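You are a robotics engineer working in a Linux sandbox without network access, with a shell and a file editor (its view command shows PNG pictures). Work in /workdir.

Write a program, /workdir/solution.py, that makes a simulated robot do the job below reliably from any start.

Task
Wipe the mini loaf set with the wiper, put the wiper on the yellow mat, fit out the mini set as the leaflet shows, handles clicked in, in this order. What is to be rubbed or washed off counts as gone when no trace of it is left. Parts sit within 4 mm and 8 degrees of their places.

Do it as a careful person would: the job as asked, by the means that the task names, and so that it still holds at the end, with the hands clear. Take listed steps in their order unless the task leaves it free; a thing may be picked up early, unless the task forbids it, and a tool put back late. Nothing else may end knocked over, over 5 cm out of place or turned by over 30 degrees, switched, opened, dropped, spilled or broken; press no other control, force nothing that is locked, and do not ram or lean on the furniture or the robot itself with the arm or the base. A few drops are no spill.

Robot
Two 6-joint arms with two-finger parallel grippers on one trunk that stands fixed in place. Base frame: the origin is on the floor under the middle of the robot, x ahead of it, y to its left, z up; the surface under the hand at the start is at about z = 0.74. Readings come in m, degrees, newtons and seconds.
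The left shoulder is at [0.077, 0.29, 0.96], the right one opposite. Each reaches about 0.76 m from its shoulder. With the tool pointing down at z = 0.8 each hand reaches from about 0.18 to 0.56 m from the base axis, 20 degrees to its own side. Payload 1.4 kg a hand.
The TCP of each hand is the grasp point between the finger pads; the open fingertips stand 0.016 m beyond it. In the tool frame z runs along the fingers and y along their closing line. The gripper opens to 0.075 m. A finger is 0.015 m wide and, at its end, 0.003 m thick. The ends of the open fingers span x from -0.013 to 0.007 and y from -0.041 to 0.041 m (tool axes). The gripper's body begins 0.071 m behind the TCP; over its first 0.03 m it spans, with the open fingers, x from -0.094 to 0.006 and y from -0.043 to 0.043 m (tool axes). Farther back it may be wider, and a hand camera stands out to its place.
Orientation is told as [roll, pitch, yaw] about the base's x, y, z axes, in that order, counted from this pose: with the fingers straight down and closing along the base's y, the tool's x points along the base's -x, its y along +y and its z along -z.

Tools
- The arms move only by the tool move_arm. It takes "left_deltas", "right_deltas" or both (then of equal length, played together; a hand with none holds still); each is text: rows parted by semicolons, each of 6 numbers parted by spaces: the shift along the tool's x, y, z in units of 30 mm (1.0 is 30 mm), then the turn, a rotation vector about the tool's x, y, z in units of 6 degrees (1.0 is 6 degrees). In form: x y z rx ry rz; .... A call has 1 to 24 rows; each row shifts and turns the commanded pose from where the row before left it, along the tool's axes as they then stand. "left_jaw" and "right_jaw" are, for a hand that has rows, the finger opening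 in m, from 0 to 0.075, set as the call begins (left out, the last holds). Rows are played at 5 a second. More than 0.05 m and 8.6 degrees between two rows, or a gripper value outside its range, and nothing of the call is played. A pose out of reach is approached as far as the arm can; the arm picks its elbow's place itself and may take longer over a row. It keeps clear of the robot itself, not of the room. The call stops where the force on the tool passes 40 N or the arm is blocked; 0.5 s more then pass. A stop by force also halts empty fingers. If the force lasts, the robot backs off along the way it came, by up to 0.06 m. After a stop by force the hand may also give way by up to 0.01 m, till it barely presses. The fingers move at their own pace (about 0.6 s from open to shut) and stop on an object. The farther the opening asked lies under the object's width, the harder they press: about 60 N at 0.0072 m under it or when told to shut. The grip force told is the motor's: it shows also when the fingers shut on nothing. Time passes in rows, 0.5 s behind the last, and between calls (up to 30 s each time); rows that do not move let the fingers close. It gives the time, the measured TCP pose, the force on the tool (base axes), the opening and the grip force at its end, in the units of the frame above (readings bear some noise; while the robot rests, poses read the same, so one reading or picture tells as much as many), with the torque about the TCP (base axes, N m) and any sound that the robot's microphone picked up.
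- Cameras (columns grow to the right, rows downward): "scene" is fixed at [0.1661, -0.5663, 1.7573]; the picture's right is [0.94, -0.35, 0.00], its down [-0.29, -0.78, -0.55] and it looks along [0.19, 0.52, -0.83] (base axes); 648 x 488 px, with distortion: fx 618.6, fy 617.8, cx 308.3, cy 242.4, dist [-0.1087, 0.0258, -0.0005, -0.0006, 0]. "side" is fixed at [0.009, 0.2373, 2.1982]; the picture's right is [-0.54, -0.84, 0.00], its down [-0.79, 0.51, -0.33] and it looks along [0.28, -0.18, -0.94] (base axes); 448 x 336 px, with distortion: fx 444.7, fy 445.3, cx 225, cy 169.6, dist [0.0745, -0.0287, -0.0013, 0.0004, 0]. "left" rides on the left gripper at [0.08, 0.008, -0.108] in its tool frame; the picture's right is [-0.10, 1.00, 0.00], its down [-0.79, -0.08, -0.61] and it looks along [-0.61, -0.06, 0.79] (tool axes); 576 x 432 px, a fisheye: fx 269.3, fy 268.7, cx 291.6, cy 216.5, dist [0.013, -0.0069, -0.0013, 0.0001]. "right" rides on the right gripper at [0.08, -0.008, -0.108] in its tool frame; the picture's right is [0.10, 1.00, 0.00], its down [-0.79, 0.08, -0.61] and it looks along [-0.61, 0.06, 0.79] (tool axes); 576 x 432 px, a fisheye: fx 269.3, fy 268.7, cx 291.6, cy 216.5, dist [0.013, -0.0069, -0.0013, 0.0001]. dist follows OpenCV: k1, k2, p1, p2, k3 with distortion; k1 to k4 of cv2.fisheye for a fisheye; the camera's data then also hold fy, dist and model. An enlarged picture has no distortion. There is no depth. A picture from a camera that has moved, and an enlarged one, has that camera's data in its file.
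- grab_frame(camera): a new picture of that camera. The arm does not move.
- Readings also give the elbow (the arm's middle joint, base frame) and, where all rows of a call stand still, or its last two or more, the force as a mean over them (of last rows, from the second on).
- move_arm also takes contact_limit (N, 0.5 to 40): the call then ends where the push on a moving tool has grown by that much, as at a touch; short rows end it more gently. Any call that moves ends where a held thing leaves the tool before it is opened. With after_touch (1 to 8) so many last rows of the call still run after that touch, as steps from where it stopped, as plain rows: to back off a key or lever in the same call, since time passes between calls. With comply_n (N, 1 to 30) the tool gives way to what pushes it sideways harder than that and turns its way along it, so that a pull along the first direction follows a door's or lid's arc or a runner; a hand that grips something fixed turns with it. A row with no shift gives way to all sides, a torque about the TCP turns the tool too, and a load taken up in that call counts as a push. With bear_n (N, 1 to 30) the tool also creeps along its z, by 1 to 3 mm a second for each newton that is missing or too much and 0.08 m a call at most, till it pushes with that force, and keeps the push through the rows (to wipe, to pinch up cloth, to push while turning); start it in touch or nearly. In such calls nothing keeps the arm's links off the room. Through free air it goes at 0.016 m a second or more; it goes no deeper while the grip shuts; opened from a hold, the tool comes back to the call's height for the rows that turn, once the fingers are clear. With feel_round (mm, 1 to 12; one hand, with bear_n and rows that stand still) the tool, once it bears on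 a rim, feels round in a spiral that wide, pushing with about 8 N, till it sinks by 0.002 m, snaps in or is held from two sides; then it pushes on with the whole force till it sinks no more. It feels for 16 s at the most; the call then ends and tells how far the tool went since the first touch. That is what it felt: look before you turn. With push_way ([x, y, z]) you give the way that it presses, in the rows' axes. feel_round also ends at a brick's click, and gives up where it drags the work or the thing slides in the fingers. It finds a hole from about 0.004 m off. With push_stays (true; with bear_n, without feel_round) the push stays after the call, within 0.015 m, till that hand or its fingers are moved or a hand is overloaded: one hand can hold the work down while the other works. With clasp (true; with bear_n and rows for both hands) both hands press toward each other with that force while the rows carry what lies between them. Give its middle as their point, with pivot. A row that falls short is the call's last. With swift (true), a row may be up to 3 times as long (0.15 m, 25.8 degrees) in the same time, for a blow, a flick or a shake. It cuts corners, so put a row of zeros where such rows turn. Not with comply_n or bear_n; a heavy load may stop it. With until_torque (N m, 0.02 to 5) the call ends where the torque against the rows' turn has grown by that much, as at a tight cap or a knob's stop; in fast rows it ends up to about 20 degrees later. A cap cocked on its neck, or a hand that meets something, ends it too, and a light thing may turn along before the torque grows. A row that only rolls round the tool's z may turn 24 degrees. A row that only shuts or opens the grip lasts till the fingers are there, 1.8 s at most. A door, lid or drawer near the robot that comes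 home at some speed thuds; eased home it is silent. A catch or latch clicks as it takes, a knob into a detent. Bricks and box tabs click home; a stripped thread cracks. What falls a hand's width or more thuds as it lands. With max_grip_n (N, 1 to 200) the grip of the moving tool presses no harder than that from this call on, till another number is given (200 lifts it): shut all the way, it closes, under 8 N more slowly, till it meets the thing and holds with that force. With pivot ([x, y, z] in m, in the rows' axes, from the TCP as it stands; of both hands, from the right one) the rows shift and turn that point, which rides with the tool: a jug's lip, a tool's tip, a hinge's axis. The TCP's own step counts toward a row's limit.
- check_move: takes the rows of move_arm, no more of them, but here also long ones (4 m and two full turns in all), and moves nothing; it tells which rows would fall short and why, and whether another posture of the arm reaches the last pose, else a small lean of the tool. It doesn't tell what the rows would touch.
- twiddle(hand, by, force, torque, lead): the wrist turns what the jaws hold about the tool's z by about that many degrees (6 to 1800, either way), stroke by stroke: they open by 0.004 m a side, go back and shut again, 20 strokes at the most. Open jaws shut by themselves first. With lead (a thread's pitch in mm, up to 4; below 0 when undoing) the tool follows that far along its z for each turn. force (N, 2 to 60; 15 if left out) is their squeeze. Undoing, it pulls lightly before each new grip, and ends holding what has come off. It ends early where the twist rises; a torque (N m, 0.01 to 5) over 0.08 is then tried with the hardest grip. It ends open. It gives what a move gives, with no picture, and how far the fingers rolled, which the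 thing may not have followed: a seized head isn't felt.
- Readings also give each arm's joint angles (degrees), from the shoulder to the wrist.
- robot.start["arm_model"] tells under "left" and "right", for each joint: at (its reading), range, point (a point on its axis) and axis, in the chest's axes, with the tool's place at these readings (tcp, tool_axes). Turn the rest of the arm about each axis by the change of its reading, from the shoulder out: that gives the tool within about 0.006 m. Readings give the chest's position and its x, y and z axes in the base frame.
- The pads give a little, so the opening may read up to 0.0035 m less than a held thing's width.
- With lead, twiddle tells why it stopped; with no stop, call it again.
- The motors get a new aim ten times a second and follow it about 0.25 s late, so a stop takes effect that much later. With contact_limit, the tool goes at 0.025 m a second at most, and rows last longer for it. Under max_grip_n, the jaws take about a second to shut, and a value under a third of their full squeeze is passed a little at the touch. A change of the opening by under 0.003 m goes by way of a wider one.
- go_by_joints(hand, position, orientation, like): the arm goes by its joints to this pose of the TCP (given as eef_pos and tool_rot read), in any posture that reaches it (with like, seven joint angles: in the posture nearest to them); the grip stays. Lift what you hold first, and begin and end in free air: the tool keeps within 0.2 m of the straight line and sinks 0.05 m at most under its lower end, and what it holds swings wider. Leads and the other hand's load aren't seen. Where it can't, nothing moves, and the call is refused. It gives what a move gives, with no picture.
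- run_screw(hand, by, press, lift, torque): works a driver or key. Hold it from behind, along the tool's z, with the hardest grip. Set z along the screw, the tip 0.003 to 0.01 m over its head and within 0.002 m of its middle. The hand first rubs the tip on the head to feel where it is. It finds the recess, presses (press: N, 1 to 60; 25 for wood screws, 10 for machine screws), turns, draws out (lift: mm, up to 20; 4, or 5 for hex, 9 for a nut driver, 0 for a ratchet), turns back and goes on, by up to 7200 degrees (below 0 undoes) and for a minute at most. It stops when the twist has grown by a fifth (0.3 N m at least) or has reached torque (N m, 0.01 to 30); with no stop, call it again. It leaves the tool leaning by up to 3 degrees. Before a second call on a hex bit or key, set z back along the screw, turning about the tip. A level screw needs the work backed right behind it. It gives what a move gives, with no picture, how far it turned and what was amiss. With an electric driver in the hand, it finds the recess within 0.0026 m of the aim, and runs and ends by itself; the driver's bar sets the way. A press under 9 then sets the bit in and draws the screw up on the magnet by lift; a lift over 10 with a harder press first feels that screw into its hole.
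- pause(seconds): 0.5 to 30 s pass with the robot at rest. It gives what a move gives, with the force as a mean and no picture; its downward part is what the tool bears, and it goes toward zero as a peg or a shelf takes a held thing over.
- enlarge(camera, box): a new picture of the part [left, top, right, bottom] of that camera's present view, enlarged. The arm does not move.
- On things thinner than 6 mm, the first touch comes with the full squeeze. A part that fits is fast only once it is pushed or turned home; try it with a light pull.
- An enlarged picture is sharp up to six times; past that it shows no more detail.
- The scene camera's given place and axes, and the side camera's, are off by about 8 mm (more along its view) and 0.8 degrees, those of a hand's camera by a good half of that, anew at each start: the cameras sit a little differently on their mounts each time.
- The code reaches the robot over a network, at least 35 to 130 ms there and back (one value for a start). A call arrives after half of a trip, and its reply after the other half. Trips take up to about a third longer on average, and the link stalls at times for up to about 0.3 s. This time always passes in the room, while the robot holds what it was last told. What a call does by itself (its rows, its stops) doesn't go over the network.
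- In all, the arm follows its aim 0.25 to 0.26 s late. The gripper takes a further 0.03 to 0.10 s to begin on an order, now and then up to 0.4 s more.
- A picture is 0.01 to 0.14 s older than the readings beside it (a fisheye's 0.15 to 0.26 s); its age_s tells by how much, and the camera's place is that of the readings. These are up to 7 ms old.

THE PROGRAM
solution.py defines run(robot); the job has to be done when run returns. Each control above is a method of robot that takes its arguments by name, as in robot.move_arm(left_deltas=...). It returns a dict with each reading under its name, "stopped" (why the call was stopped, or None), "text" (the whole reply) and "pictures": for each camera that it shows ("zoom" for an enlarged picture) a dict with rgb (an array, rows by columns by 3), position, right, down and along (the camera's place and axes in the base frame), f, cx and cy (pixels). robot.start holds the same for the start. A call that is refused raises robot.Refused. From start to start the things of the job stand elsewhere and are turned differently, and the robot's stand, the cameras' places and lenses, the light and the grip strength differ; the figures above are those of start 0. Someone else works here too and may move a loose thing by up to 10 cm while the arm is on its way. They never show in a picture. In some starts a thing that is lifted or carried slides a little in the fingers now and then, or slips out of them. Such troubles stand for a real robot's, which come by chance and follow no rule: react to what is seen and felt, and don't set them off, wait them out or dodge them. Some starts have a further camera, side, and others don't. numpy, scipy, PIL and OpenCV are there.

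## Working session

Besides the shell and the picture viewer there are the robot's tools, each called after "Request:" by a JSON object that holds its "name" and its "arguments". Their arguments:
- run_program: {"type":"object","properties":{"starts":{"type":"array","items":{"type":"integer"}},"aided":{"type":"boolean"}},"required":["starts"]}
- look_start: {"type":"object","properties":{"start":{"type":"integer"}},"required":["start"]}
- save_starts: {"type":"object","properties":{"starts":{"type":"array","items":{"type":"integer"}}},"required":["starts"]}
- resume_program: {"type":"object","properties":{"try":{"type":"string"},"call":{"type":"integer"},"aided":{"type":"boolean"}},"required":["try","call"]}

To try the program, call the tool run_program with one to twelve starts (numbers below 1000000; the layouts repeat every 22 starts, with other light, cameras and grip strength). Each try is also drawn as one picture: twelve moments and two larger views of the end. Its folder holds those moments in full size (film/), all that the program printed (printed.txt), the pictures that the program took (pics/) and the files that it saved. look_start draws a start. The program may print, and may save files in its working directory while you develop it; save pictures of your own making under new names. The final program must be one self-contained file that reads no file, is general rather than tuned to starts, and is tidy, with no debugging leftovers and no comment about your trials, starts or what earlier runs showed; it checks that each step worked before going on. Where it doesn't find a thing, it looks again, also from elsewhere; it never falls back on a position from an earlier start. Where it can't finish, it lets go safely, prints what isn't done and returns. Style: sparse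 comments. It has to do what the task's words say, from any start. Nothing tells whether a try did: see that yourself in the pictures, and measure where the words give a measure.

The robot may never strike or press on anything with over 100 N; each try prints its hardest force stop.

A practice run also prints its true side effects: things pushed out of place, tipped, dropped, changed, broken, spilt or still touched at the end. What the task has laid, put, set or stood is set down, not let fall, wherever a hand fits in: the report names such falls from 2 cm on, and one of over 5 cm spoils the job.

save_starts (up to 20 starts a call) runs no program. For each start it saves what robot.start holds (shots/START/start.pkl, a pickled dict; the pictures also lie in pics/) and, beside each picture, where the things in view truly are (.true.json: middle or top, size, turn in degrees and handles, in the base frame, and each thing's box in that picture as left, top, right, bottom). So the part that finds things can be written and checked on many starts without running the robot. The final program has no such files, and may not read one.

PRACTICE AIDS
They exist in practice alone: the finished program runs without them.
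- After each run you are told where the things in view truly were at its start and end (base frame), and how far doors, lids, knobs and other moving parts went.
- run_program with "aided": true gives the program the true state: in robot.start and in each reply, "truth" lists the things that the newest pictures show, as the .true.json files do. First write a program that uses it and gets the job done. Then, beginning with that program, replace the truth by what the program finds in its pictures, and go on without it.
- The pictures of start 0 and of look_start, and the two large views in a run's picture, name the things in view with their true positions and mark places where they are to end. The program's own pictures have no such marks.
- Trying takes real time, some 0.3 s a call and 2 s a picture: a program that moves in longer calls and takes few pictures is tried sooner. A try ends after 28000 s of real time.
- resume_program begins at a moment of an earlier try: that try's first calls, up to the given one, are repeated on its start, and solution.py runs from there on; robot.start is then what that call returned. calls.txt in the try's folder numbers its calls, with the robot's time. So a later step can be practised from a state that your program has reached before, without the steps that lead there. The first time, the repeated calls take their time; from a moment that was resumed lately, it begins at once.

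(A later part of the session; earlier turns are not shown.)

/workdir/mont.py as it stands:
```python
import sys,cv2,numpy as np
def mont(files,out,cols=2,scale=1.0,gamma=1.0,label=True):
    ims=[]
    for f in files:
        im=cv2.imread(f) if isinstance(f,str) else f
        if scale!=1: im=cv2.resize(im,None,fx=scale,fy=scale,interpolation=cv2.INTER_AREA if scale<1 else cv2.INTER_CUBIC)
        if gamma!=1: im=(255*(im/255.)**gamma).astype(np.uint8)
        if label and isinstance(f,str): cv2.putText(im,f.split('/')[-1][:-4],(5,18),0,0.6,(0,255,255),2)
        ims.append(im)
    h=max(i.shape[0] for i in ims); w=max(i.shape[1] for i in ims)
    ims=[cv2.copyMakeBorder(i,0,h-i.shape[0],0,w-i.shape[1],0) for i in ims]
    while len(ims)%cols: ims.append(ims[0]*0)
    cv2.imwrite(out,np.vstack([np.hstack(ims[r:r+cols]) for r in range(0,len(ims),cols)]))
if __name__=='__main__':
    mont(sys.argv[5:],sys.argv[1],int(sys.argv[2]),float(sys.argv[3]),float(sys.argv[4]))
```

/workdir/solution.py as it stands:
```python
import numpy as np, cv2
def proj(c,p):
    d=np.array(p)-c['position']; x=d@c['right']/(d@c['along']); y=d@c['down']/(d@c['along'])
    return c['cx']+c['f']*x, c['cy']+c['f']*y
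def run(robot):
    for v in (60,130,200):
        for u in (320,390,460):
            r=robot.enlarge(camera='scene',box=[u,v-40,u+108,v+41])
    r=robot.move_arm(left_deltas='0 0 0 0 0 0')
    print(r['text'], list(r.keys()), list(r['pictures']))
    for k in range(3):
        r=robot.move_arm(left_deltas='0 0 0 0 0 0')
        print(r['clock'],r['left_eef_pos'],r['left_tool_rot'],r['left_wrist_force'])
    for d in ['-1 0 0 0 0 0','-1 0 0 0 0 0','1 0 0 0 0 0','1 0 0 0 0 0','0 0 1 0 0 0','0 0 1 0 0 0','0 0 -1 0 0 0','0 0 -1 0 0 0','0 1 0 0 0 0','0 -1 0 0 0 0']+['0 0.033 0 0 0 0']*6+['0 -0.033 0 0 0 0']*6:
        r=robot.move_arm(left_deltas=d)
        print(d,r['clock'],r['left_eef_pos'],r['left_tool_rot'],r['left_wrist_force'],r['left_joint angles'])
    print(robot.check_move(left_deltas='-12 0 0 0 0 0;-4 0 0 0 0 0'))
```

View /workdir/w/a.png

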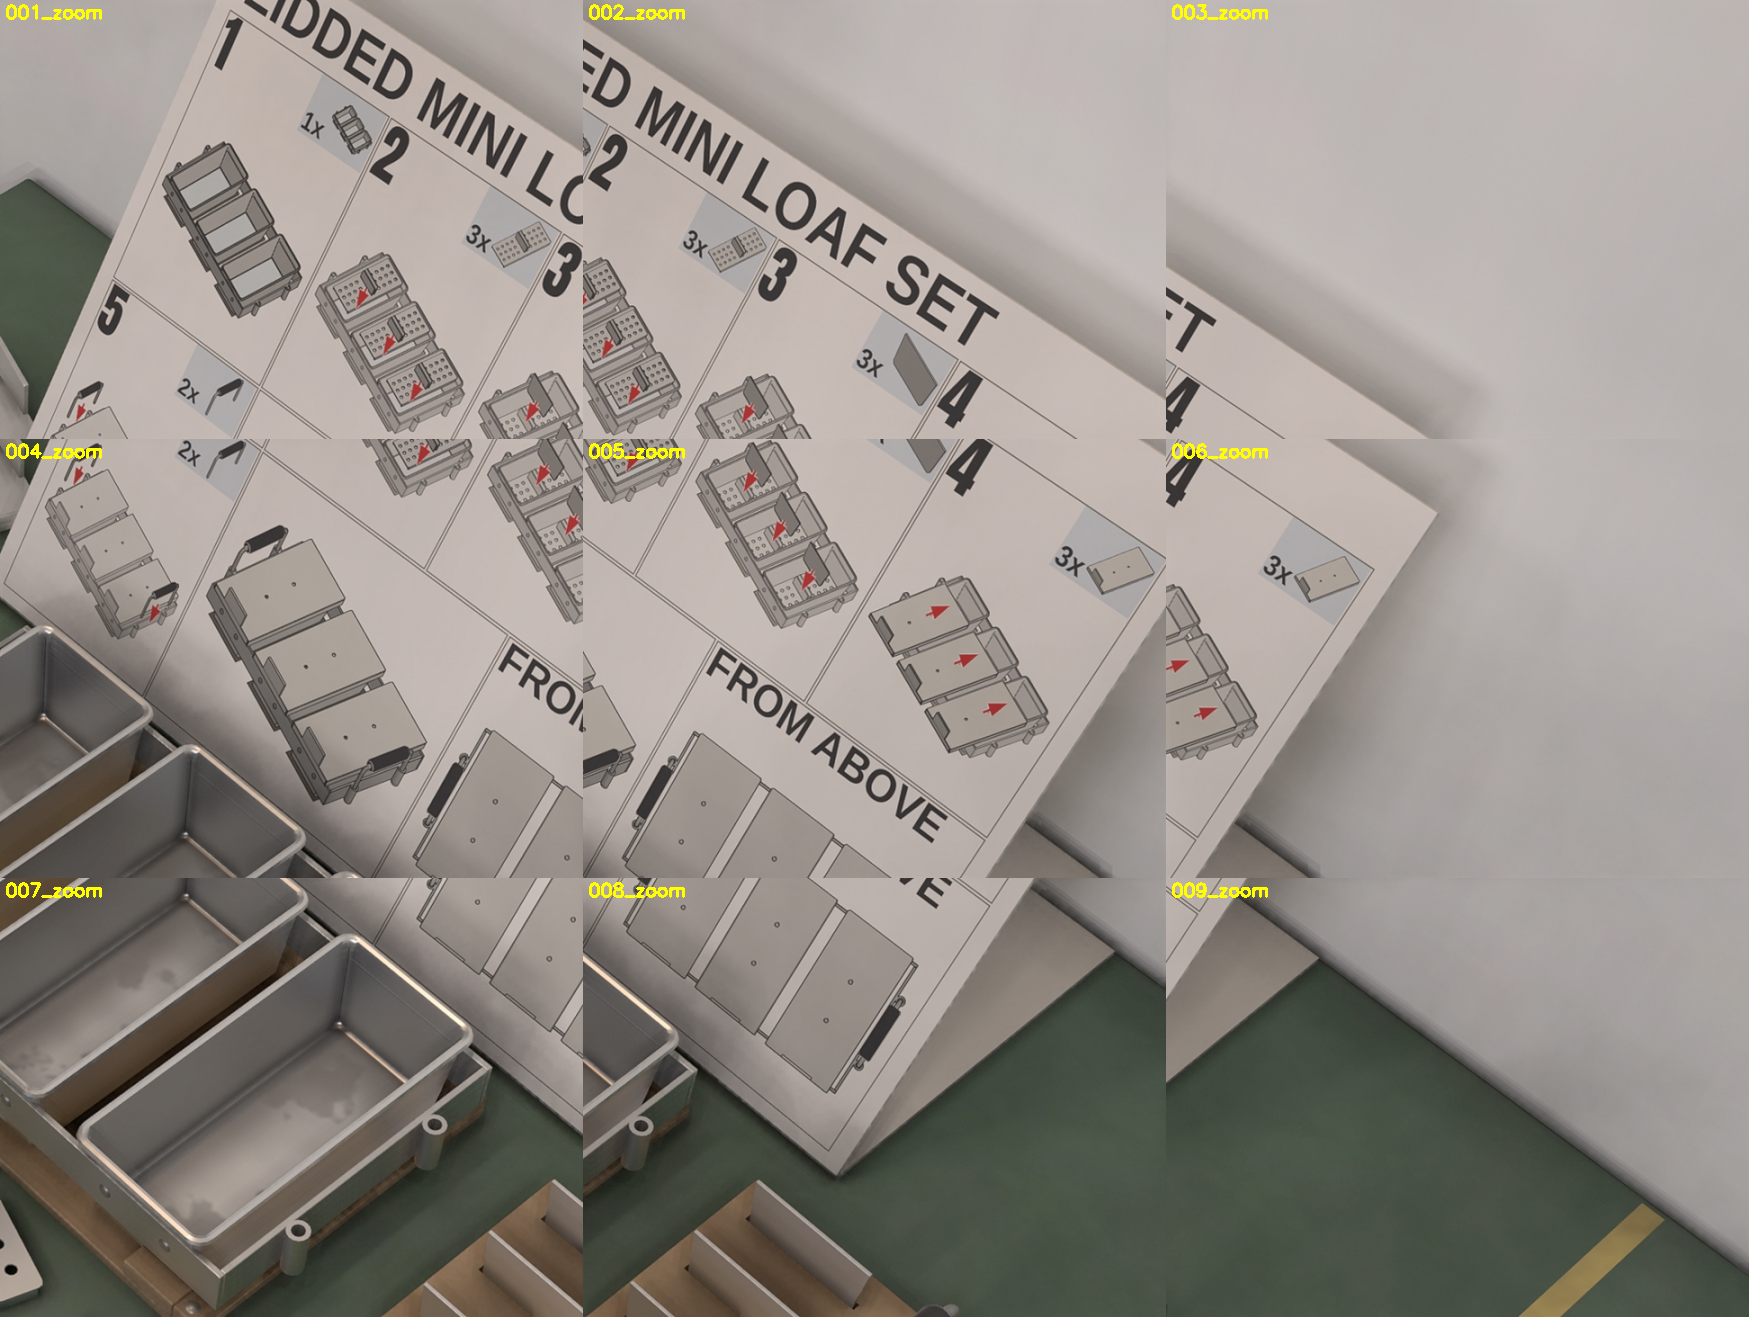

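```bash
cd /workdir; mkdir -p src; cat > src/base0.py <<'E'
import numpy as np, cv2, pickle
from scipy.spatial.transform import Rotation
DOWN = np.diag([-1.0, 1.0, -1.0])
def turn(axis, deg):
    v = np.zeros(3); v['xyz'.index(axis)] = np.radians(deg)
    return Rotation.from_rotvec(v).as_matrix()
def frame(p, R=np.eye(3)):
    T = np.eye(4); T[:3, :3] = R; T[:3, 3] = p
    return T
def tool(p, yaw=0.0, lean=0.0, roll=0.0):
    return frame(p, turn('z', yaw) @ turn('y', -lean) @ turn('x', roll) @ DOWN)
inv = np.linalg.inv
def rotvec(R): return Rotation.from_matrix(R).as_rotvec()
def rotmat(v): return Rotation.from_rotvec(v).as_matrix()
def ik(side, T):
    s = 1 if side == 'left' else -1
    x, z = T[:3, 0], T[:3, 2]
    W = T[:3, 3] - 0.1664 * z - 0.044 * x - [0.06, 0.3 * s, 0.96]
    az = np.arctan2(W[1], W[0])
    e = np.array([np.cos(az), np.sin(az), 0]); n = np.array([-e[1], e[0], 0])
    pit = np.arctan2(z @ e, -z[2])
    r = np.hypot(W[0], W[1]) - 0.074 * np.sin(pit) - 0.02
    h = W[2] + 0.074 * np.cos(pit)
    d = np.hypot(r, h)
    L1, L2 = 0.264, 0.2522
    bend = np.arccos(np.clip((d * d - L1 * L1 - L2 * L2) / (2 * L1 * L2), -1, 1))
    q2 = np.arctan2(r, h) - np.arctan2(L2 * np.sin(bend), L1 + L2 * np.cos(bend))
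    a5 = e * np.cos(pit) + np.array([0, 0, np.sin(pit)])
    q6 = np.arctan2(np.cross(a5, -x) @ -z, a5 @ -x)
    q = np.degrees([-s * az, q2, bend - np.radians(-13.76) , np.pi - pit - q2 - bend - np.radians(13.76), np.pi / 2 + np.arcsin(z @ n), q6])
    return q, L1 + L2 - d
class Arm:
    def __init__(s, robot, side):
        s.robot, s.side = robot, side
        s.read(robot.start); s.cmd = s.pose.copy()
    def read(s, r):
        s.r = r
        s.pose = frame(r[s.side + '_eef_pos'], Rotation.from_euler('xyz', r[s.side + '_tool_rot'], degrees=True).as_matrix() @ DOWN)
        s.force = np.array(r[s.side + '_wrist_force']); s.width = r[s.side + '_gripper_width']
    def rows(s, goals, step=0.03, deg=7):
        out = []; T = s.cmd
        for G in goals:
            w = rotvec(T[:3, :3].T @ G[:3, :3]); d = G[:3, 3] - T[:3, 3]
            n = max(1, int(np.ceil(max(np.linalg.norm(d) / step, np.degrees(np.linalg.norm(w)) / deg) - 1e-6)))
            out += [frame(T[:3, 3] + d * k / n, T[:3, :3] @ rotmat(w * k / n)) for k in range(1, n + 1)]
            T = G
        return out
    def go(s, *goals, step=0.03, deg=7, jaw=None, **kw):
        path = s.rows(goals, step, deg)
        for i in range(0, len(path), 24):
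            txt = []
            for G in path[i:i + 24]:
                D = inv(s.cmd) @ G
                txt.append(' '.join('%.5f' % v for v in [*(D[:3, 3] / 0.03), *(np.degrees(rotvec(D[:3, :3])) / 6)]))
                s.cmd = G
            a = {s.side + '_deltas': ';'.join(txt)}
            if jaw is not None: a[s.side + '_jaw'] = jaw
            s.read(s.robot.move_arm(**a, **kw))
            if s.r['stopped']:
                print('stopped:', s.r['stopped'])
                s.cmd = s.pose.copy(); return False
        return True
    def show(s, tag=''):
        print(tag, s.side, s.r['clock'], np.round(s.pose[:3, 3], 4), s.r[s.side + '_tool_rot'], 'lag', np.round(1000 * (s.pose[:3, 3] - s.cmd[:3, 3]), 1), 'F', s.force, 'w', s.width, s.r[s.side + '_joint angles'])
def project(c, P):
    d = np.asarray(P, float) - c['position']
    x, y, z = d @ c['right'], d @ c['down'], d @ c['along']
    if c.get('model') == 'fisheye':
        r = np.hypot(x, y) + 1e-12; t = np.arctan2(r, z); k = c['dist']
        g = t * (1 + k[0] * t**2 + k[1] * t**4 + k[2] * t**6 + k[3] * t**8) / r
        x, y = x * g, y * g
    else:
        x, y = x / z, y / z
        if 'dist' in c:
            k = c['dist']; r2 = x * x + y * y; g = 1 + k[0] * r2 + k[1] * r2**2 + k[4] * r2**3
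            x, y = x * g + 2 * k[2] * x * y + k[3] * (r2 + 2 * x * x), y * g + k[2] * (r2 + 2 * y * y) + 2 * k[3] * x * y
    return np.stack([c['cx'] + c['f'] * x, c['cy'] + c.get('fy', c['f']) * y], -1)
def zoom_at(robot, name, cam, P, half):
    u, v = project(cam, P); h = half * cam['f'] / np.linalg.norm(np.array(P) - cam['position'])
    H, W = cam['rgb'].shape[:2]
    b = [max(0, u - h), max(0, v - h * .75), min(W, u + h), min(H, v + h * .75)]
    return robot.enlarge(camera=name, box=[int(x) for x in b])['pictures']['zoom']
E
cat > w/e1.py <<'E'
def run(robot):
    L, R = Arm(robot, 'left'), Arm(robot, 'right')
    sc = robot.start['pictures']['scene']
    for a in (L,R): print(ik(a.side,a.pose), a.r[a.side+'_joint angles'])
    L.go(tool([0.40, 0.10, 0.90], 0, 0), jaw=0.075); L.show()
    zoom_at(robot, 'scene', sc, L.pose[:3,3]+[0.04,0,0.05], 0.12)
    c = robot.grab_frame(camera='left')['pictures']['left']
    L.go(tool([0.40, 0.10, 0.90], 0, 0), jaw=0.0); L.go(L.cmd);L.show()
    zoom_at(robot, 'scene', sc, L.pose[:3,3]+[0.04,0,0.05], 0.12)
    c = robot.grab_frame(camera='left')['pictures']['left']
    L.go(tool([0.40, 0.10, 0.90], -90, 0), jaw=0.02); L.show(); print(ik('left',L.pose))
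    zoom_at(robot, 'scene', sc, L.pose[:3,3]+[0.0,0,0.05], 0.12)
    c = robot.grab_frame(camera='left')['pictures']['left']
    zoom_at(robot, 'left', c, [0.354,0.051,0.75], 0.08)
    L.go(tool([0.40, 0.10, 0.90], 70, 20), jaw=0.02); L.show(); print(ik('left',L.pose))
    zoom_at(robot, 'scene', sc, L.pose[:3,3]+[0.0,0,0.05], 0.12)
    L.go(tool([0.36, 0.16, 0.80], 0, 0), jaw=0.075); L.show()
    c = robot.grab_frame(camera='left')['pictures']['left']
    r=robot.enlarge(camera='left',box=[200,60,400,210]); print(r['text'],{k:v for k,v in r['pictures']['zoom'].items() if k!='rgb'},{k:v for k,v in c.items() if k!='rgb'})
    r=robot.enlarge(camera='left',box=[20,20,220,170]); print(r['text'],{k:v for k,v in r['pictures']['zoom'].items() if k!='rgb'})
    r=robot.enlarge(camera='left',box=[100,50,500,350]); print(r['text'],{k:v for k,v in r['pictures']['zoom'].items() if k!='rgb'})
E
cat src/base0.py w/e1.py > solution.py
```

```text
(no output)
```

Request:
{"name": "run_program", "arguments": {"starts": [3]}}

```text
start 3: the program ran to its end; ended at 16 s after 18 calls; force stops 0; side effects: none; picture: runs/005_start3/film.png
truly, at the start (base frame, m): wiper middle [0.384, -0.216, 0.751]; mini loaf set middle [0.54, 0.06, 0.772], turned -90.0 degrees; yellow mat top [0.385, -0.218, 0.744], turned -90.0 degrees; pierced false floor middle [0.352, 0.152, 0.752], turned -85.0 degrees; tin divider middle [0.522, -0.174, 0.764], turned -90.0 degrees; mini sliding lid middle [0.328, 0.311, 0.755], turned -15.0 degrees; pierced false floor middle [0.354, 0.051, 0.752], turned -88.0 degrees; tin divider middle [0.56, -0.174, 0.764], turned -90.0 degrees; mini sliding lid middle [0.458, 0.345, 0.755], turned -174.0 degrees; pierced false floor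 middle [0.354, -0.04, 0.752], turned -83.0 degrees; tin divider middle [0.598, -0.174, 0.764], turned -90.0 degrees; mini sliding lid middle [0.571, 0.331, 0.755], turned 177.0 degrees; carrying handle middle [0.56, -0.244, 0.778], turned -90.0 degrees; carrying handle middle [0.56, -0.286, 0.778], turned -90.0 degrees; red spacer middle [0.325, -0.565, 0.752], turned 180.0 degrees; five-hole plate middle [0.385, -0.435, 0.748], turned -65.0 degrees
truly, at the end (base frame, m): wiper middle [0.384, -0.216, 0.751]; mini loaf set middle [0.54, 0.06, 0.772], turned -90.0 degrees; yellow mat top [0.385, -0.218, 0.744], turned -90.0 degrees; pierced false floor middle [0.352, 0.152, 0.752], turned -85.0 degrees; tin divider middle [0.522, -0.174, 0.764], turned -90.0 degrees; mini sliding lid middle [0.328, 0.311, 0.755], turned -15.0 degrees; pierced false floor middle [0.354, 0.051, 0.752], turned -88.0 degrees; tin divider middle [0.56, -0.174, 0.764], turned -90.0 degrees; mini sliding lid middle [0.458, 0.345, 0.755], turned -174.0 degrees; pierced false floor middle [0.354, -0.04, 0.752], turned -83.0 degrees; tin divider middle [0.598, -0.174, 0.764], turned -90.0 degrees; mini sliding lid middle [0.571, 0.331, 0.755], turned 177.0 degrees; carrying handle middle [0.56, -0.244, 0.778], turned -90.0 degrees; carrying handle middle [0.56, -0.286, 0.778], turned -90.0 degrees; red spacer middle [0.325, -0.565, 0.752], turned 180.0 degrees; five-hole plate middle [0.385, -0.435, 0.748], turned -65.0 degrees
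(array([29.13152996, 13.09689518, 80.98685561, 86.00385337, 89.95177644,
       28.83149309]), np.float64(0.08626338670534456)) [29.2, 13.1, 0.0, 81.0, 85.9, 89.9, 28.9]
(array([-31.91776247,   4.98466399, 100.01790609,  74.79830318,
        89.2997511 ,  31.82020106]), np.float64(0.1393821527824493)) [-31.9, 5.0, 0.0, 100.0, 74.8, 90.7, -31.8]
 left 1.8 [0.398  0.0999 0.9023] [0.1, 0.2, -0.2] lag [-2.  -0.1  2.3] F [-4.   2.1 -0.4] w 0.075 [27.6, 37.7, 0.0, 72.1, 70.5, 90.0, 27.5]
 left 3.9 [0.3993 0.0998 0.9022] [0.0, -0.1, -0.1] lag [-0.7 -0.2  2.2] F [ 0.1 -0.1 -0.3] w 0.0 [27.6, 37.7, 0.0, 72.0, 70.2, 90.0, 27.5]
 left 7.3 [0.4007 0.0995 0.8998] [0.0, 0.1, -89.4] lag [ 0.7 -0.5 -0.2] F [ 1.3 -0.4  0.6] w 0.02 [35.6, 34.7, 0.0, 77.4, 67.9, 90.0, -53.8]
(array([ 35.65976126,  34.74827276,  77.40122683,  67.90964515,
        90.08063437, -53.74019712]), np.float64(0.07753915906351155))
 left 12.7 [0.3988 0.1006 0.8997] [0.5, -19.9, 69.5] lag [-1.2  0.6 -0.3] F [ 1.2 -1.3  0.1] w 0.02 [32.6, 30.9, 0.0, 82.5, 71.6, 109.4, 103.1]
(array([ 32.6101307 ,  30.76948737,  82.56968459,  71.52031267,
       109.32713729, 103.02579397]), np.float64(0.09024887500014739))
 left 15.8 [0.3604 0.1582 0.8011] [0.2, 0.0, 0.1] lag [ 0.4 -1.8  1.1] F [-3.6  0.7 -0.3] w 0.0752 [22.4, 32.8, 0.0, 104.8, 42.5, 90.2, 22.6]
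2.42 times; it has an f, cx and cy of its own {'position': array([0.2798, 0.1669, 0.9081]), 'right': array([0.0943, 0.9955, 0.0041]), 'down': array([ 0.7869, -0.0771,  0.6122]), 'along': array([ 0.6098, -0.0545, -0.7906]), 'f': 651.5, 'cx': 260.8, 'cy': 523.8, 'age_s': 0.2} {'position': array([0.2798, 0.1669, 0.9081]), 'right': array([0.0948, 0.9955, 0.0043]), 'down': array([ 0.7871, -0.0777,  0.6119]), 'along': array([ 0.6095, -0.0546, -0.7909]), 'f': 269.3, 'cx': 291.6, 'cy': 216.5, 'fy': 268.7, 'dist': array([ 0.013 , -0.0069, -0.0013,  0.0001]), 'model': 'fisheye', 'age_s': 0.187}
1.09 times; it has an f, cx and cy of its own {'position': array([0.2798, 0.1669, 0.9082]), 'right': array([0.0941, 0.9955, 0.0039]), 'down': array([ 0.7868, -0.0769,  0.6124]), 'along': array([ 0.61  , -0.0545, -0.7905]), 'f': 293.1, 'cx': 628.3, 'cy': 628.3, 'age_s': 0.18}
0.97 times; it has an f, cx and cy of its own {'position': array([0.2798, 0.1669, 0.9082]), 'right': array([0.0941, 0.9955, 0.0039]), 'down': array([ 0.7867, -0.0768,  0.6125]), 'along': array([ 0.61  , -0.0545, -0.7904]), 'f': 260.7, 'cx': 268.1, 'cy': 319.5, 'age_s': 0.194}
```

```bash
cd /workdir; P=runs/005_start3/pics; ls $P | grep png | tr '\n' ' '; python3 mont.py w/a.png 3 0.9 0.6 $(ls $P/*.png | grep -v 000_)
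```

```text
000_left.png 000_right.png 000_scene.png 000_side.png 002_zoom.png 003_left.png 006_zoom.png 007_left.png 010_zoom.png 011_left.png 012_zoom.png 015_zoom.png 017_left.png 018_zoom.png 019_zoom.png 020_zoom.png 
```

View /workdir/w/a.png

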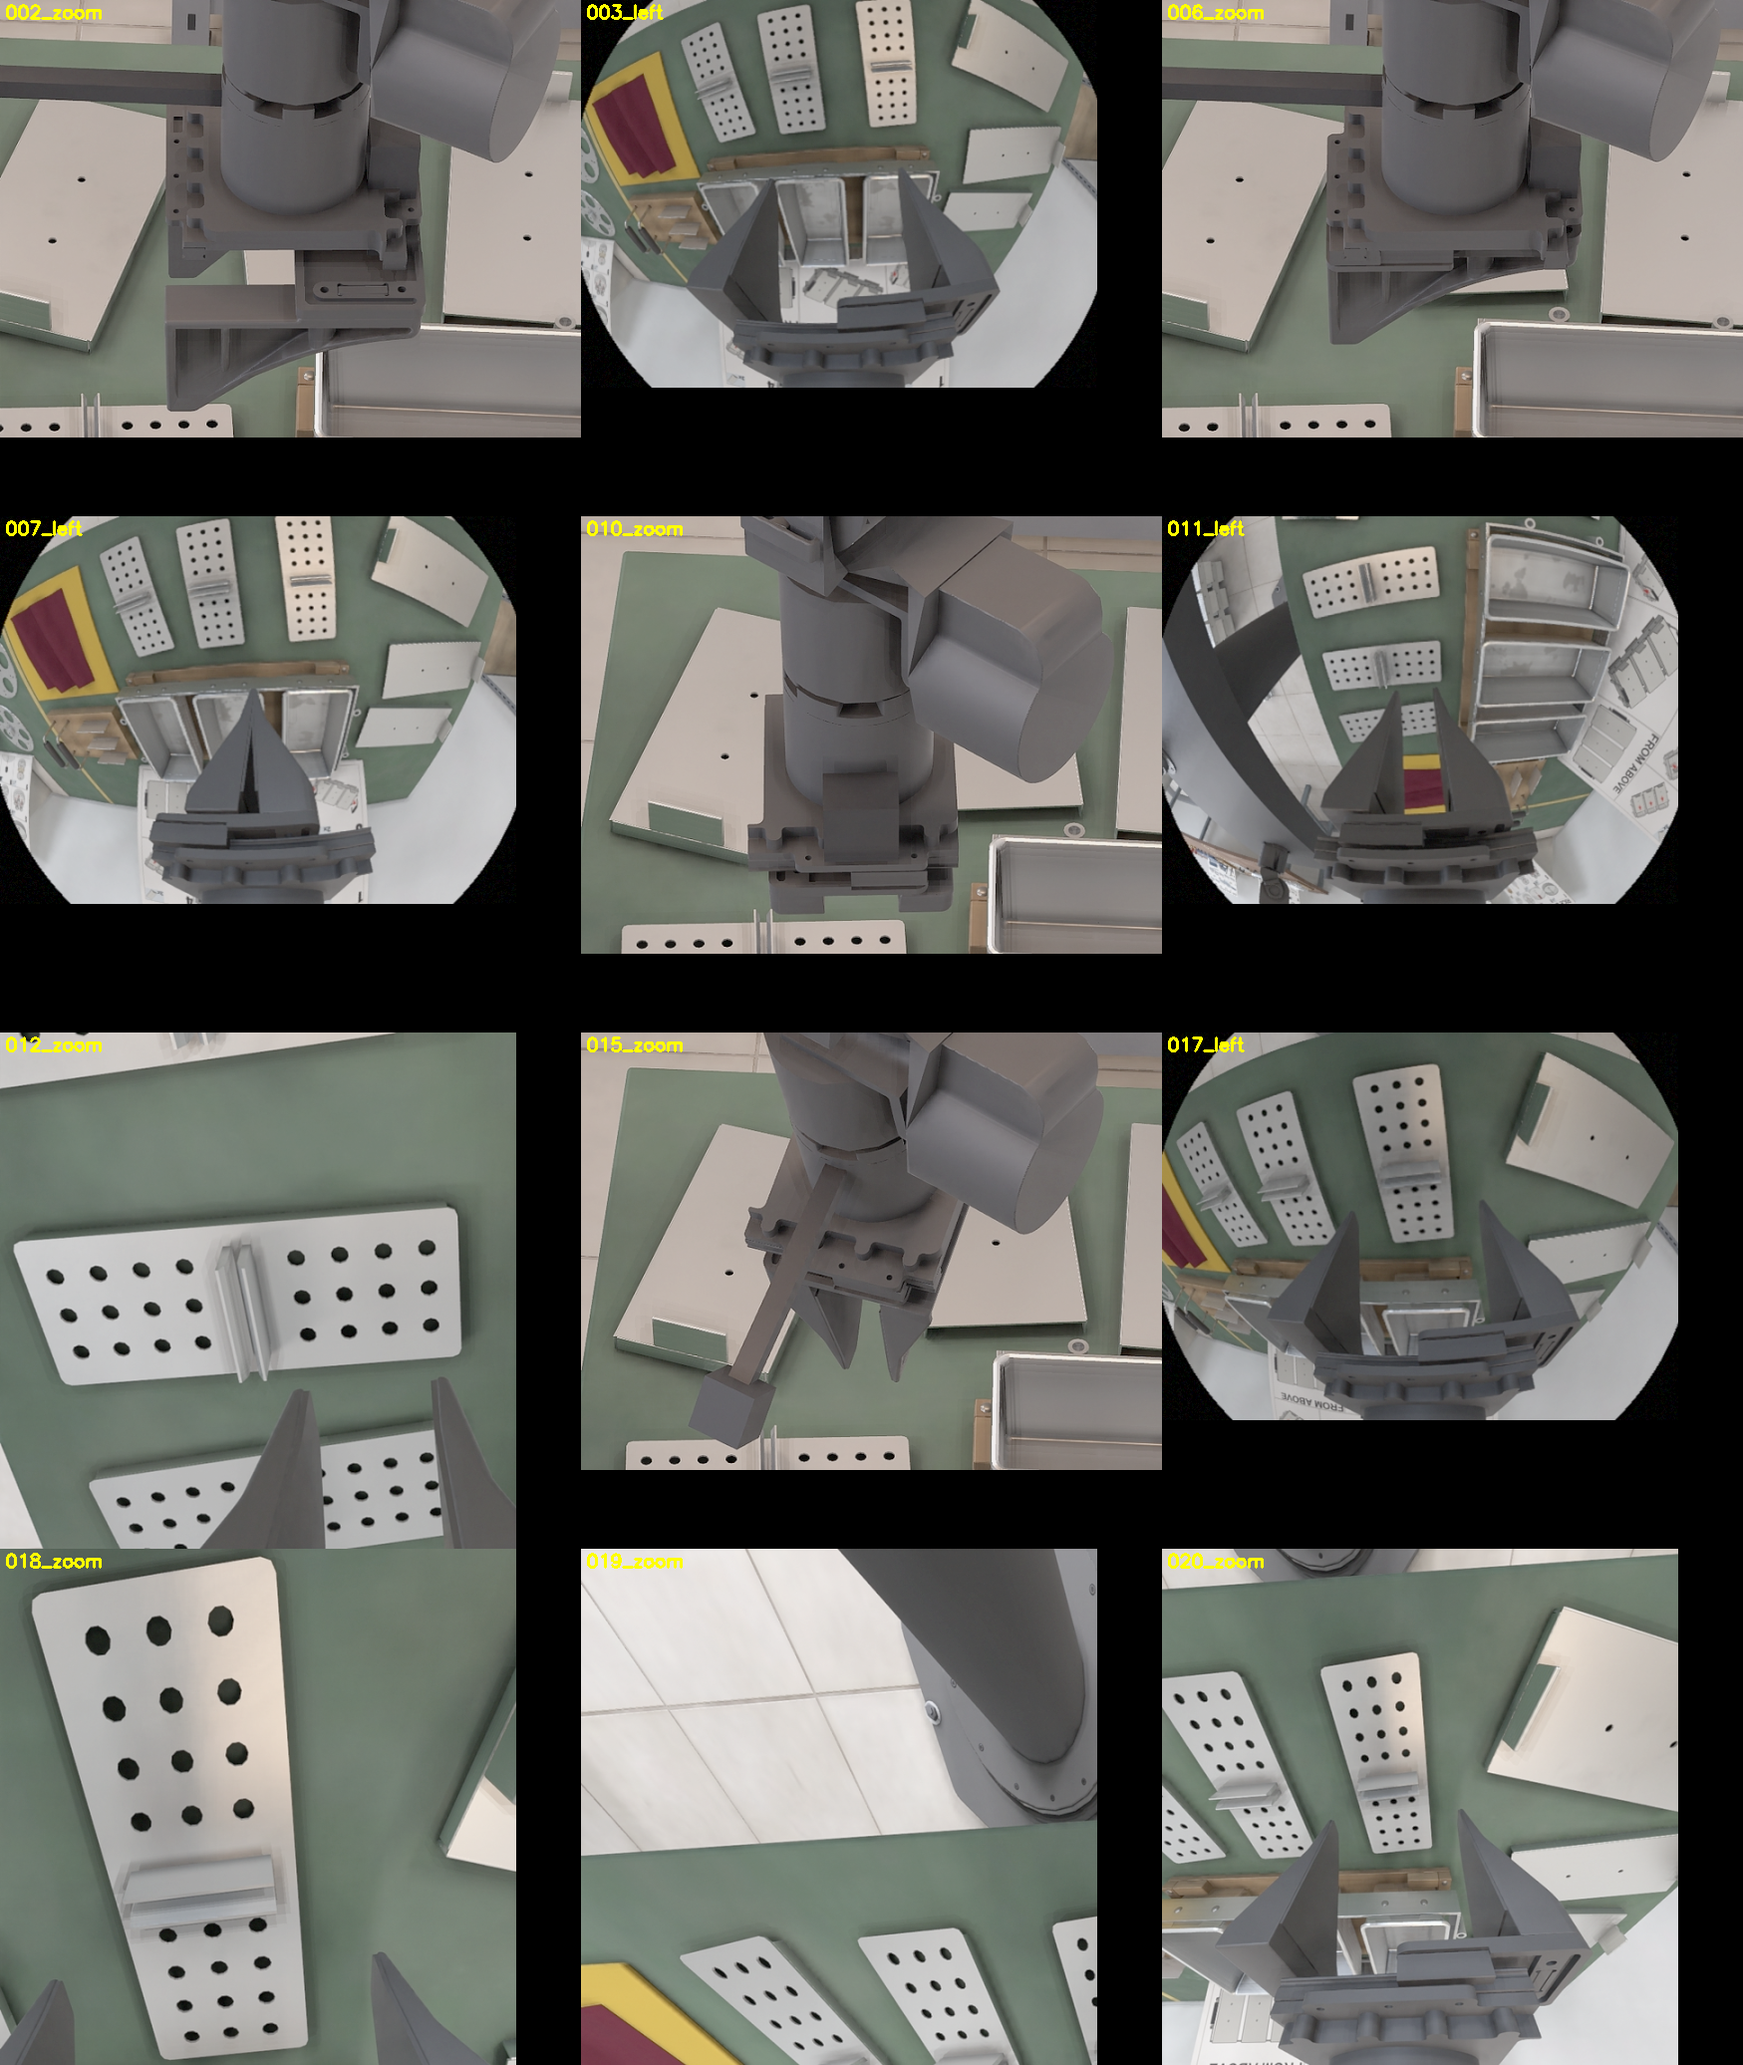

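```bash
cd /workdir
cat > w/e1.py <<'E'
def run(robot):
    L, R = Arm(robot, 'left'), Arm(robot, 'right')
    def look(a, T, *targets, jaw=0.075):
        print(ik(a.side,T))
        up=T.copy(); up[2,3]=0.92; up0=a.cmd.copy(); up0[2,3]=0.92
        a.go(up0,up,T,T,T,jaw=jaw); a.show()
        c = robot.grab_frame(camera=a.side)['pictures'][a.side]
        for P,h in targets: zoom_at(robot,a.side,c,P,h)
    look(L, tool([0.40,0.30,0.81],80,35), ([0.425,0.257,0.745],0.02), ([0.37,0.385,0.745],0.03),([0.505,0.265,0.745],0.03))
    look(L, tool([0.46,0.30,0.83],-90,30), ([0.45,0.428,0.755],0.03),([0.50,0.212,0.79],0.025),([0.462,0.19,0.79],0.025))
    look(L, tool([0.47,0.16,0.84],0,35), ([0.46,0.19,0.795],0.02),([0.46,0.11,0.795],0.03))
    look(L, tool([0.54,0.10,0.87],-90,5), ([0.54,0.155,0.75],0.08),([0.50,0.212,0.79],0.02))
    look(L, tool([0.40,0.30,0.92],0,0))
    look(R, tool([0.53,-0.12,0.85],90,25), ([0.56,-0.174,0.77],0.06),([0.56,-0.244,0.79],0.06))
    look(R, tool([0.53,-0.21,0.85],0,30), ([0.522,-0.174,0.77],0.045),([0.53,-0.265,0.78],0.05))
    look(R, tool([0.35,-0.0,0.82],90,25), ([0.354,-0.04,0.755],0.03))
E
cat src/base0.py w/e1.py > solution.py
```

```text
(no output)
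```

Request:
{"name": "run_program", "arguments": {"starts": [3]}}

```text
start 3: the program crashed; ended at 14 s after 9 calls; force stops 0; side effects: none; picture: runs/006_start3/film.png
truly, at the start (base frame, m): wiper middle [0.384, -0.216, 0.751]; mini loaf set middle [0.54, 0.06, 0.772], turned -90.0 degrees; yellow mat top [0.385, -0.218, 0.744], turned -90.0 degrees; pierced false floor middle [0.352, 0.152, 0.752], turned -85.0 degrees; tin divider middle [0.522, -0.174, 0.764], turned -90.0 degrees; mini sliding lid middle [0.328, 0.311, 0.755], turned -15.0 degrees; pierced false floor middle [0.354, 0.051, 0.752], turned -88.0 degrees; tin divider middle [0.56, -0.174, 0.764], turned -90.0 degrees; mini sliding lid middle [0.458, 0.345, 0.755], turned -174.0 degrees; pierced false floor middle [0.354, -0.04, 0.752], turned -83.0 degrees; tin divider middle [0.598, -0.174, 0.764], turned -90.0 degrees; mini sliding lid middle [0.571, 0.331, 0.755], turned 177.0 degrees; carrying handle middle [0.56, -0.244, 0.778], turned -90.0 degrees; carrying handle middle [0.56, -0.286, 0.778], turned -90.0 degrees; red spacer middle [0.325, -0.565, 0.752], turned 180.0 degrees; five-hole plate middle [0.385, -0.435, 0.748], turned -65.0 degrees
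truly, at the end (base frame, m): wiper middle [0.384, -0.216, 0.751]; mini loaf set middle [0.54, 0.06, 0.772], turned -90.0 degrees; yellow mat top [0.385, -0.218, 0.744], turned -90.0 degrees; pierced false floor middle [0.352, 0.152, 0.752], turned -85.0 degrees; tin divider middle [0.522, -0.174, 0.764], turned -90.0 degrees; mini sliding lid middle [0.328, 0.311, 0.755], turned -15.0 degrees; pierced false floor middle [0.354, 0.051, 0.752], turned -88.0 degrees; tin divider middle [0.56, -0.174, 0.764], turned -90.0 degrees; mini sliding lid middle [0.458, 0.345, 0.755], turned -174.0 degrees; pierced false floor middle [0.354, -0.04, 0.752], turned -83.0 degrees; tin divider middle [0.598, -0.174, 0.764], turned -90.0 degrees; mini sliding lid middle [0.571, 0.331, 0.755], turned 177.0 degrees; carrying handle middle [0.56, -0.244, 0.778], turned -90.0 degrees; carrying handle middle [0.56, -0.286, 0.778], turned -90.0 degrees; red spacer middle [0.325, -0.565, 0.752], turned 180.0 degrees; five-hole plate middle [0.385, -0.435, 0.748], turned -65.0 degrees
(array([ 10.06161029,  25.59653335, 115.38244998,  39.06415664,
       124.99997681,  90.07521227]), np.float64(0.18989665363939734))
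 left 5.2 [0.4012 0.2988 0.8121] [-0.3, -34.8, 80.0] lag [ 1.2 -1.2  2.1] F [ 0.7 -0.4  1.2] w 0.075 [10.1, 25.3, 0.0, 115.2, 39.2, 124.8, 89.9]
(array([ -6.4322074 ,  36.44750509,  91.27039721,  55.98278405,
        60.20801597, -97.41692483]), np.float64(0.1135851798890738))
 left 13.5 [0.4606 0.2991 0.8313] [-0.1, -29.8, -89.8] lag [ 0.6 -0.9  1.3] F [ 0.1  0.6 -0.1] w 0.075 [-6.2, 36.5, 0.0, 90.9, 56.2, 60.4, -97.0]
Traceback (most recent call last):
  File "solution.py", line 92, in run
    look(L, tool([0.46,0.30,0.83],-90,30), ([0.45,0.428,0.755],0.03),([0.50,0.212,0.79],0.025),([0.462,0.19,0.79],0.025))
    ~~~~^^^^^^^^^^^^^^^^^^^^^^^^^^^^^^^^^^^^^^^^^^^^^^^^^^^^^^^^^^^^^^^^^^^^^^^^^^^^^^^^^^^^^^^^^^^^^^^^^^^^^^^^^^^^^^^^^
  File "solution.py", line 90, in look
    for P,h in targets: zoom_at(robot,a.side,c,P,h)
                        ~~~~~~~^^^^^^^^^^^^^^^^^^^^
  File "solution.py", line 82, in zoom_at
    return robot.enlarge(camera=name, box=[int(x) for x in b])['pictures']['zoom']
           ~~~~~~~~~~~~~^^^^^^^^^^^^^^^^^^^^^^^^^^^^^^^^^^^^^^
Refused: -55 is not a number from 0 to 432
```

```bash
cd /workdir; python3 - <<'E'
s=open('src/base0.py').read()
s=s.replace("""    b = [max(0, u - h), max(0, v - h * .75), min(W, u + h), min(H, v + h * .75)]
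""","""    k = 1 if cam.get('model') == 'fisheye' else .75
    b = [max(0, u - h), max(0, v - h * k), min(W, u + h), min(H, v + h * k)]
    if b[2] - b[0] < 10 or b[3] - b[1] < 10: return None
    print('box', [int(x) for x in b])
""")
open('src/base0.py','w').write(s)
s=open('w/e1.py').read()
s=s.replace("([0.45,0.428,0.755],0.03),([0.50,0.212,0.79],0.025)","([0.50,0.212,0.79],0.025)")
s=s.replace("    look(L, tool([0.47,0.16,0.84],0,35)","    look(L, tool([0.40,0.38,0.81],0,30),([0.45,0.428,0.755],0.035))\n    look(L, tool([0.47,0.16,0.84],0,35)")
open('w/e1.py','w').write(s)
E
cat src/base0.py w/e1.py > solution.py
```

```text
(no output)
```

Request:
{"name": "run_program", "arguments": {"starts": [3]}}

```text
start 3: the program ran to its end; ended at 43 s after 34 calls; force stops 0; side effects: none; picture: runs/007_start3/film.png
truly, at the start (base frame, m): wiper middle [0.384, -0.216, 0.751]; mini loaf set middle [0.54, 0.06, 0.772], turned -90.0 degrees; yellow mat top [0.385, -0.218, 0.744], turned -90.0 degrees; pierced false floor middle [0.352, 0.152, 0.752], turned -85.0 degrees; tin divider middle [0.522, -0.174, 0.764], turned -90.0 degrees; mini sliding lid middle [0.328, 0.311, 0.755], turned -15.0 degrees; pierced false floor middle [0.354, 0.051, 0.752], turned -88.0 degrees; tin divider middle [0.56, -0.174, 0.764], turned -90.0 degrees; mini sliding lid middle [0.458, 0.345, 0.755], turned -174.0 degrees; pierced false floor middle [0.354, -0.04, 0.752], turned -83.0 degrees; tin divider middle [0.598, -0.174, 0.764], turned -90.0 degrees; mini sliding lid middle [0.571, 0.331, 0.755], turned 177.0 degrees; carrying handle middle [0.56, -0.244, 0.778], turned -90.0 degrees; carrying handle middle [0.56, -0.286, 0.778], turned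 -90.0 degrees; red spacer middle [0.325, -0.565, 0.752], turned 180.0 degrees; five-hole plate middle [0.385, -0.435, 0.748], turned -65.0 degrees
truly, at the end (base frame, m): wiper middle [0.384, -0.216, 0.751]; mini loaf set middle [0.54, 0.06, 0.772], turned -90.0 degrees; yellow mat top [0.385, -0.218, 0.744], turned -90.0 degrees; pierced false floor middle [0.352, 0.152, 0.752], turned -85.0 degrees; tin divider middle [0.522, -0.174, 0.764], turned -90.0 degrees; mini sliding lid middle [0.328, 0.311, 0.755], turned -15.0 degrees; pierced false floor middle [0.354, 0.051, 0.752], turned -88.0 degrees; tin divider middle [0.56, -0.174, 0.764], turned -90.0 degrees; mini sliding lid middle [0.462, 0.375, 0.755], turned -174.0 degrees; pierced false floor middle [0.354, -0.04, 0.752], turned -83.0 degrees; tin divider middle [0.598, -0.174, 0.764], turned -90.0 degrees; mini sliding lid middle [0.571, 0.331, 0.755], turned 177.0 degrees; carrying handle middle [0.56, -0.244, 0.778], turned -90.0 degrees; carrying handle middle [0.56, -0.286, 0.778], turned -90.0 degrees; leaflet middle [0.747, 0.06, 0.873], turned -90.0 degrees; five-hole plate middle [0.385, -0.435, 0.748], turned -65.0 degrees
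509,  91.27039721,  55.98278405,
        60.20801597, -97.41692483]), np.float64(0.1135851798890738))
 left 13.5 [0.4607 0.2988 0.8322] [0.2, -29.8, -90.0] lag [ 0.7 -1.2  2.2] F [-0.5  0.6  0.1] w 0.075 [-6.2, 36.2, 0.0, 91.2, 55.9, 60.4, -97.0]
box [315, 175, 372, 233]
box [274, 191, 328, 244]
(array([-15.1775719 ,  14.80274456, 132.73550023,   3.33468977,
        82.47806738, -13.22074535]), np.float64(0.2539165233529707))
 left 18.7 [0.4016 0.3808 0.813 ] [0.0, -30.0, -0.3] lag [1.6 0.8 3. ] F [ 0.9 -0.3  0.5] w 0.075 [-15.3, 14.6, 0.0, 132.1, 4.1, 82.3, -13.6]
box [309, 118, 399, 208]
(array([ 21.76761419,  23.7126953 , 113.25675327,   9.99542139,
       102.28102401,  18.11294528]), np.float64(0.1825380767398428))
 left 22.8 [0.4693 0.1592 0.8424] [-0.1, -34.9, -0.2] lag [-0.7 -0.8  2.4] F [-0.1 -0.3  0.9] w 0.075 [21.8, 23.4, 0.0, 113.2, 10.4, 102.1, 18.0]
box [303, 85, 375, 157]
box [147, 86, 248, 188]
(array([ 25.53709598,  73.21874608,  13.76      ,  90.86131243,
        85.48953494, -64.37783207]), np.float64(-0.01562958403422665))
 left 26.7 [0.5241 0.1129 0.9147] [2.9, -8.5, -74.9] lag [-15.9  12.9  44.7] F [ 1.3 -1.2 -0.2] w 0.075 [24.2, 64.6, 0.0, 19.4, 88.4, 85.3, -50.2]
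box [225, 0, 387, 141]
box [248, 0, 297, 18]
(array([-0.        , 25.72587686, 86.56974543, 67.70437771, 90.        ,
        0.        ]), np.float64(0.1006808548333783))
 left 27.9 [0.5292 0.1111 0.9264] [4.7, -10.0, -75.3] lag [ 129.2 -188.9    6.4] F [-0.6  0.   0.8] w 0.075 [24.2, 64.1, 0.0, 17.6, 88.4, 85.2, -50.3]
(array([ 17.65105512,  53.37804624,  56.02718474,  62.54687202,
       113.74843915,  70.65410454]), np.float64(0.034699624112097815))
 right 32.9 [ 0.5291 -0.1214  0.8484] [0.3, -24.3, 89.5] lag [-0.9 -1.4 -1.6] F [ 1.9  0.8 -0.1] w 0.0748 [17.7, 53.5, 0.0, 56.1, 62.7, 66.9, -70.2]
box [148, 0, 351, 137]
box [115, 0, 371, 40]
(array([ 11.95917731,  33.60768772,  93.34741535,  23.58630327,
        84.05306353, -10.39446937]), np.float64(0.11950386285069237))
 right 38.0 [ 0.5317 -0.208   0.8553] [0.0, -30.4, 0.7] lag [1.7 2.  5.3] F [-0.4  0.5  0.3] w 0.0748 [12.2, 33.3, 0.0, 92.7, 24.1, 95.8, 9.9]
box [285, 23, 417, 155]
box [136, 22, 283, 169]
(array([ 42.90733936,  30.86921974, 103.03939618,  28.47834869,
       108.03206245,  44.27632748]), np.float64(0.1488098025234954))
 right 43.2 [ 3.505e-01 -1.000e-04  8.230e-01] [-0.4, -24.8, 89.5] lag [ 0.5 -0.1  3. ] F [-0.5  0.9  0.4] w 0.0748 [43.1, 30.4, 0.0, 103.0, 28.6, 72.6, -43.6]
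box [245, 13, 350, 118]
```

```bash
cd /workdir; P=runs/007_start3/pics; grep -v box runs/007_start3/printed.txt | head -8; python3 mont.py w/a.png 4 0.75 0.7 $(ls $P/*zoom.png | grep -v 000_)
```

```text
(array([ 10.06161029,  25.59653335, 115.38244998,  39.06415664,
       124.99997681,  90.07521227]), np.float64(0.18989665363939734))
 left 5.2 [0.4016 0.2986 0.8123] [-0.4, -34.8, 80.1] lag [ 1.6 -1.4  2.3] F [ 0.7 -0.4  1.2] w 0.075 [10.1, 25.3, 0.0, 115.1, 39.3, 124.8, 90.0]
(array([ -6.4322074 ,  36.44750509,  91.27039721,  55.98278405,
        60.20801597, -97.41692483]), np.float64(0.1135851798890738))
 left 13.5 [0.4607 0.2988 0.8322] [0.2, -29.8, -90.0] lag [ 0.7 -1.2  2.2] F [-0.5  0.6  0.1] w 0.075 [-6.2, 36.2, 0.0, 91.2, 55.9, 60.4, -97.0]
(array([-15.1775719 ,  14.80274456, 132.73550023,   3.33468977,
        82.47806738, -13.22074535]), np.float64(0.2539165233529707))
```

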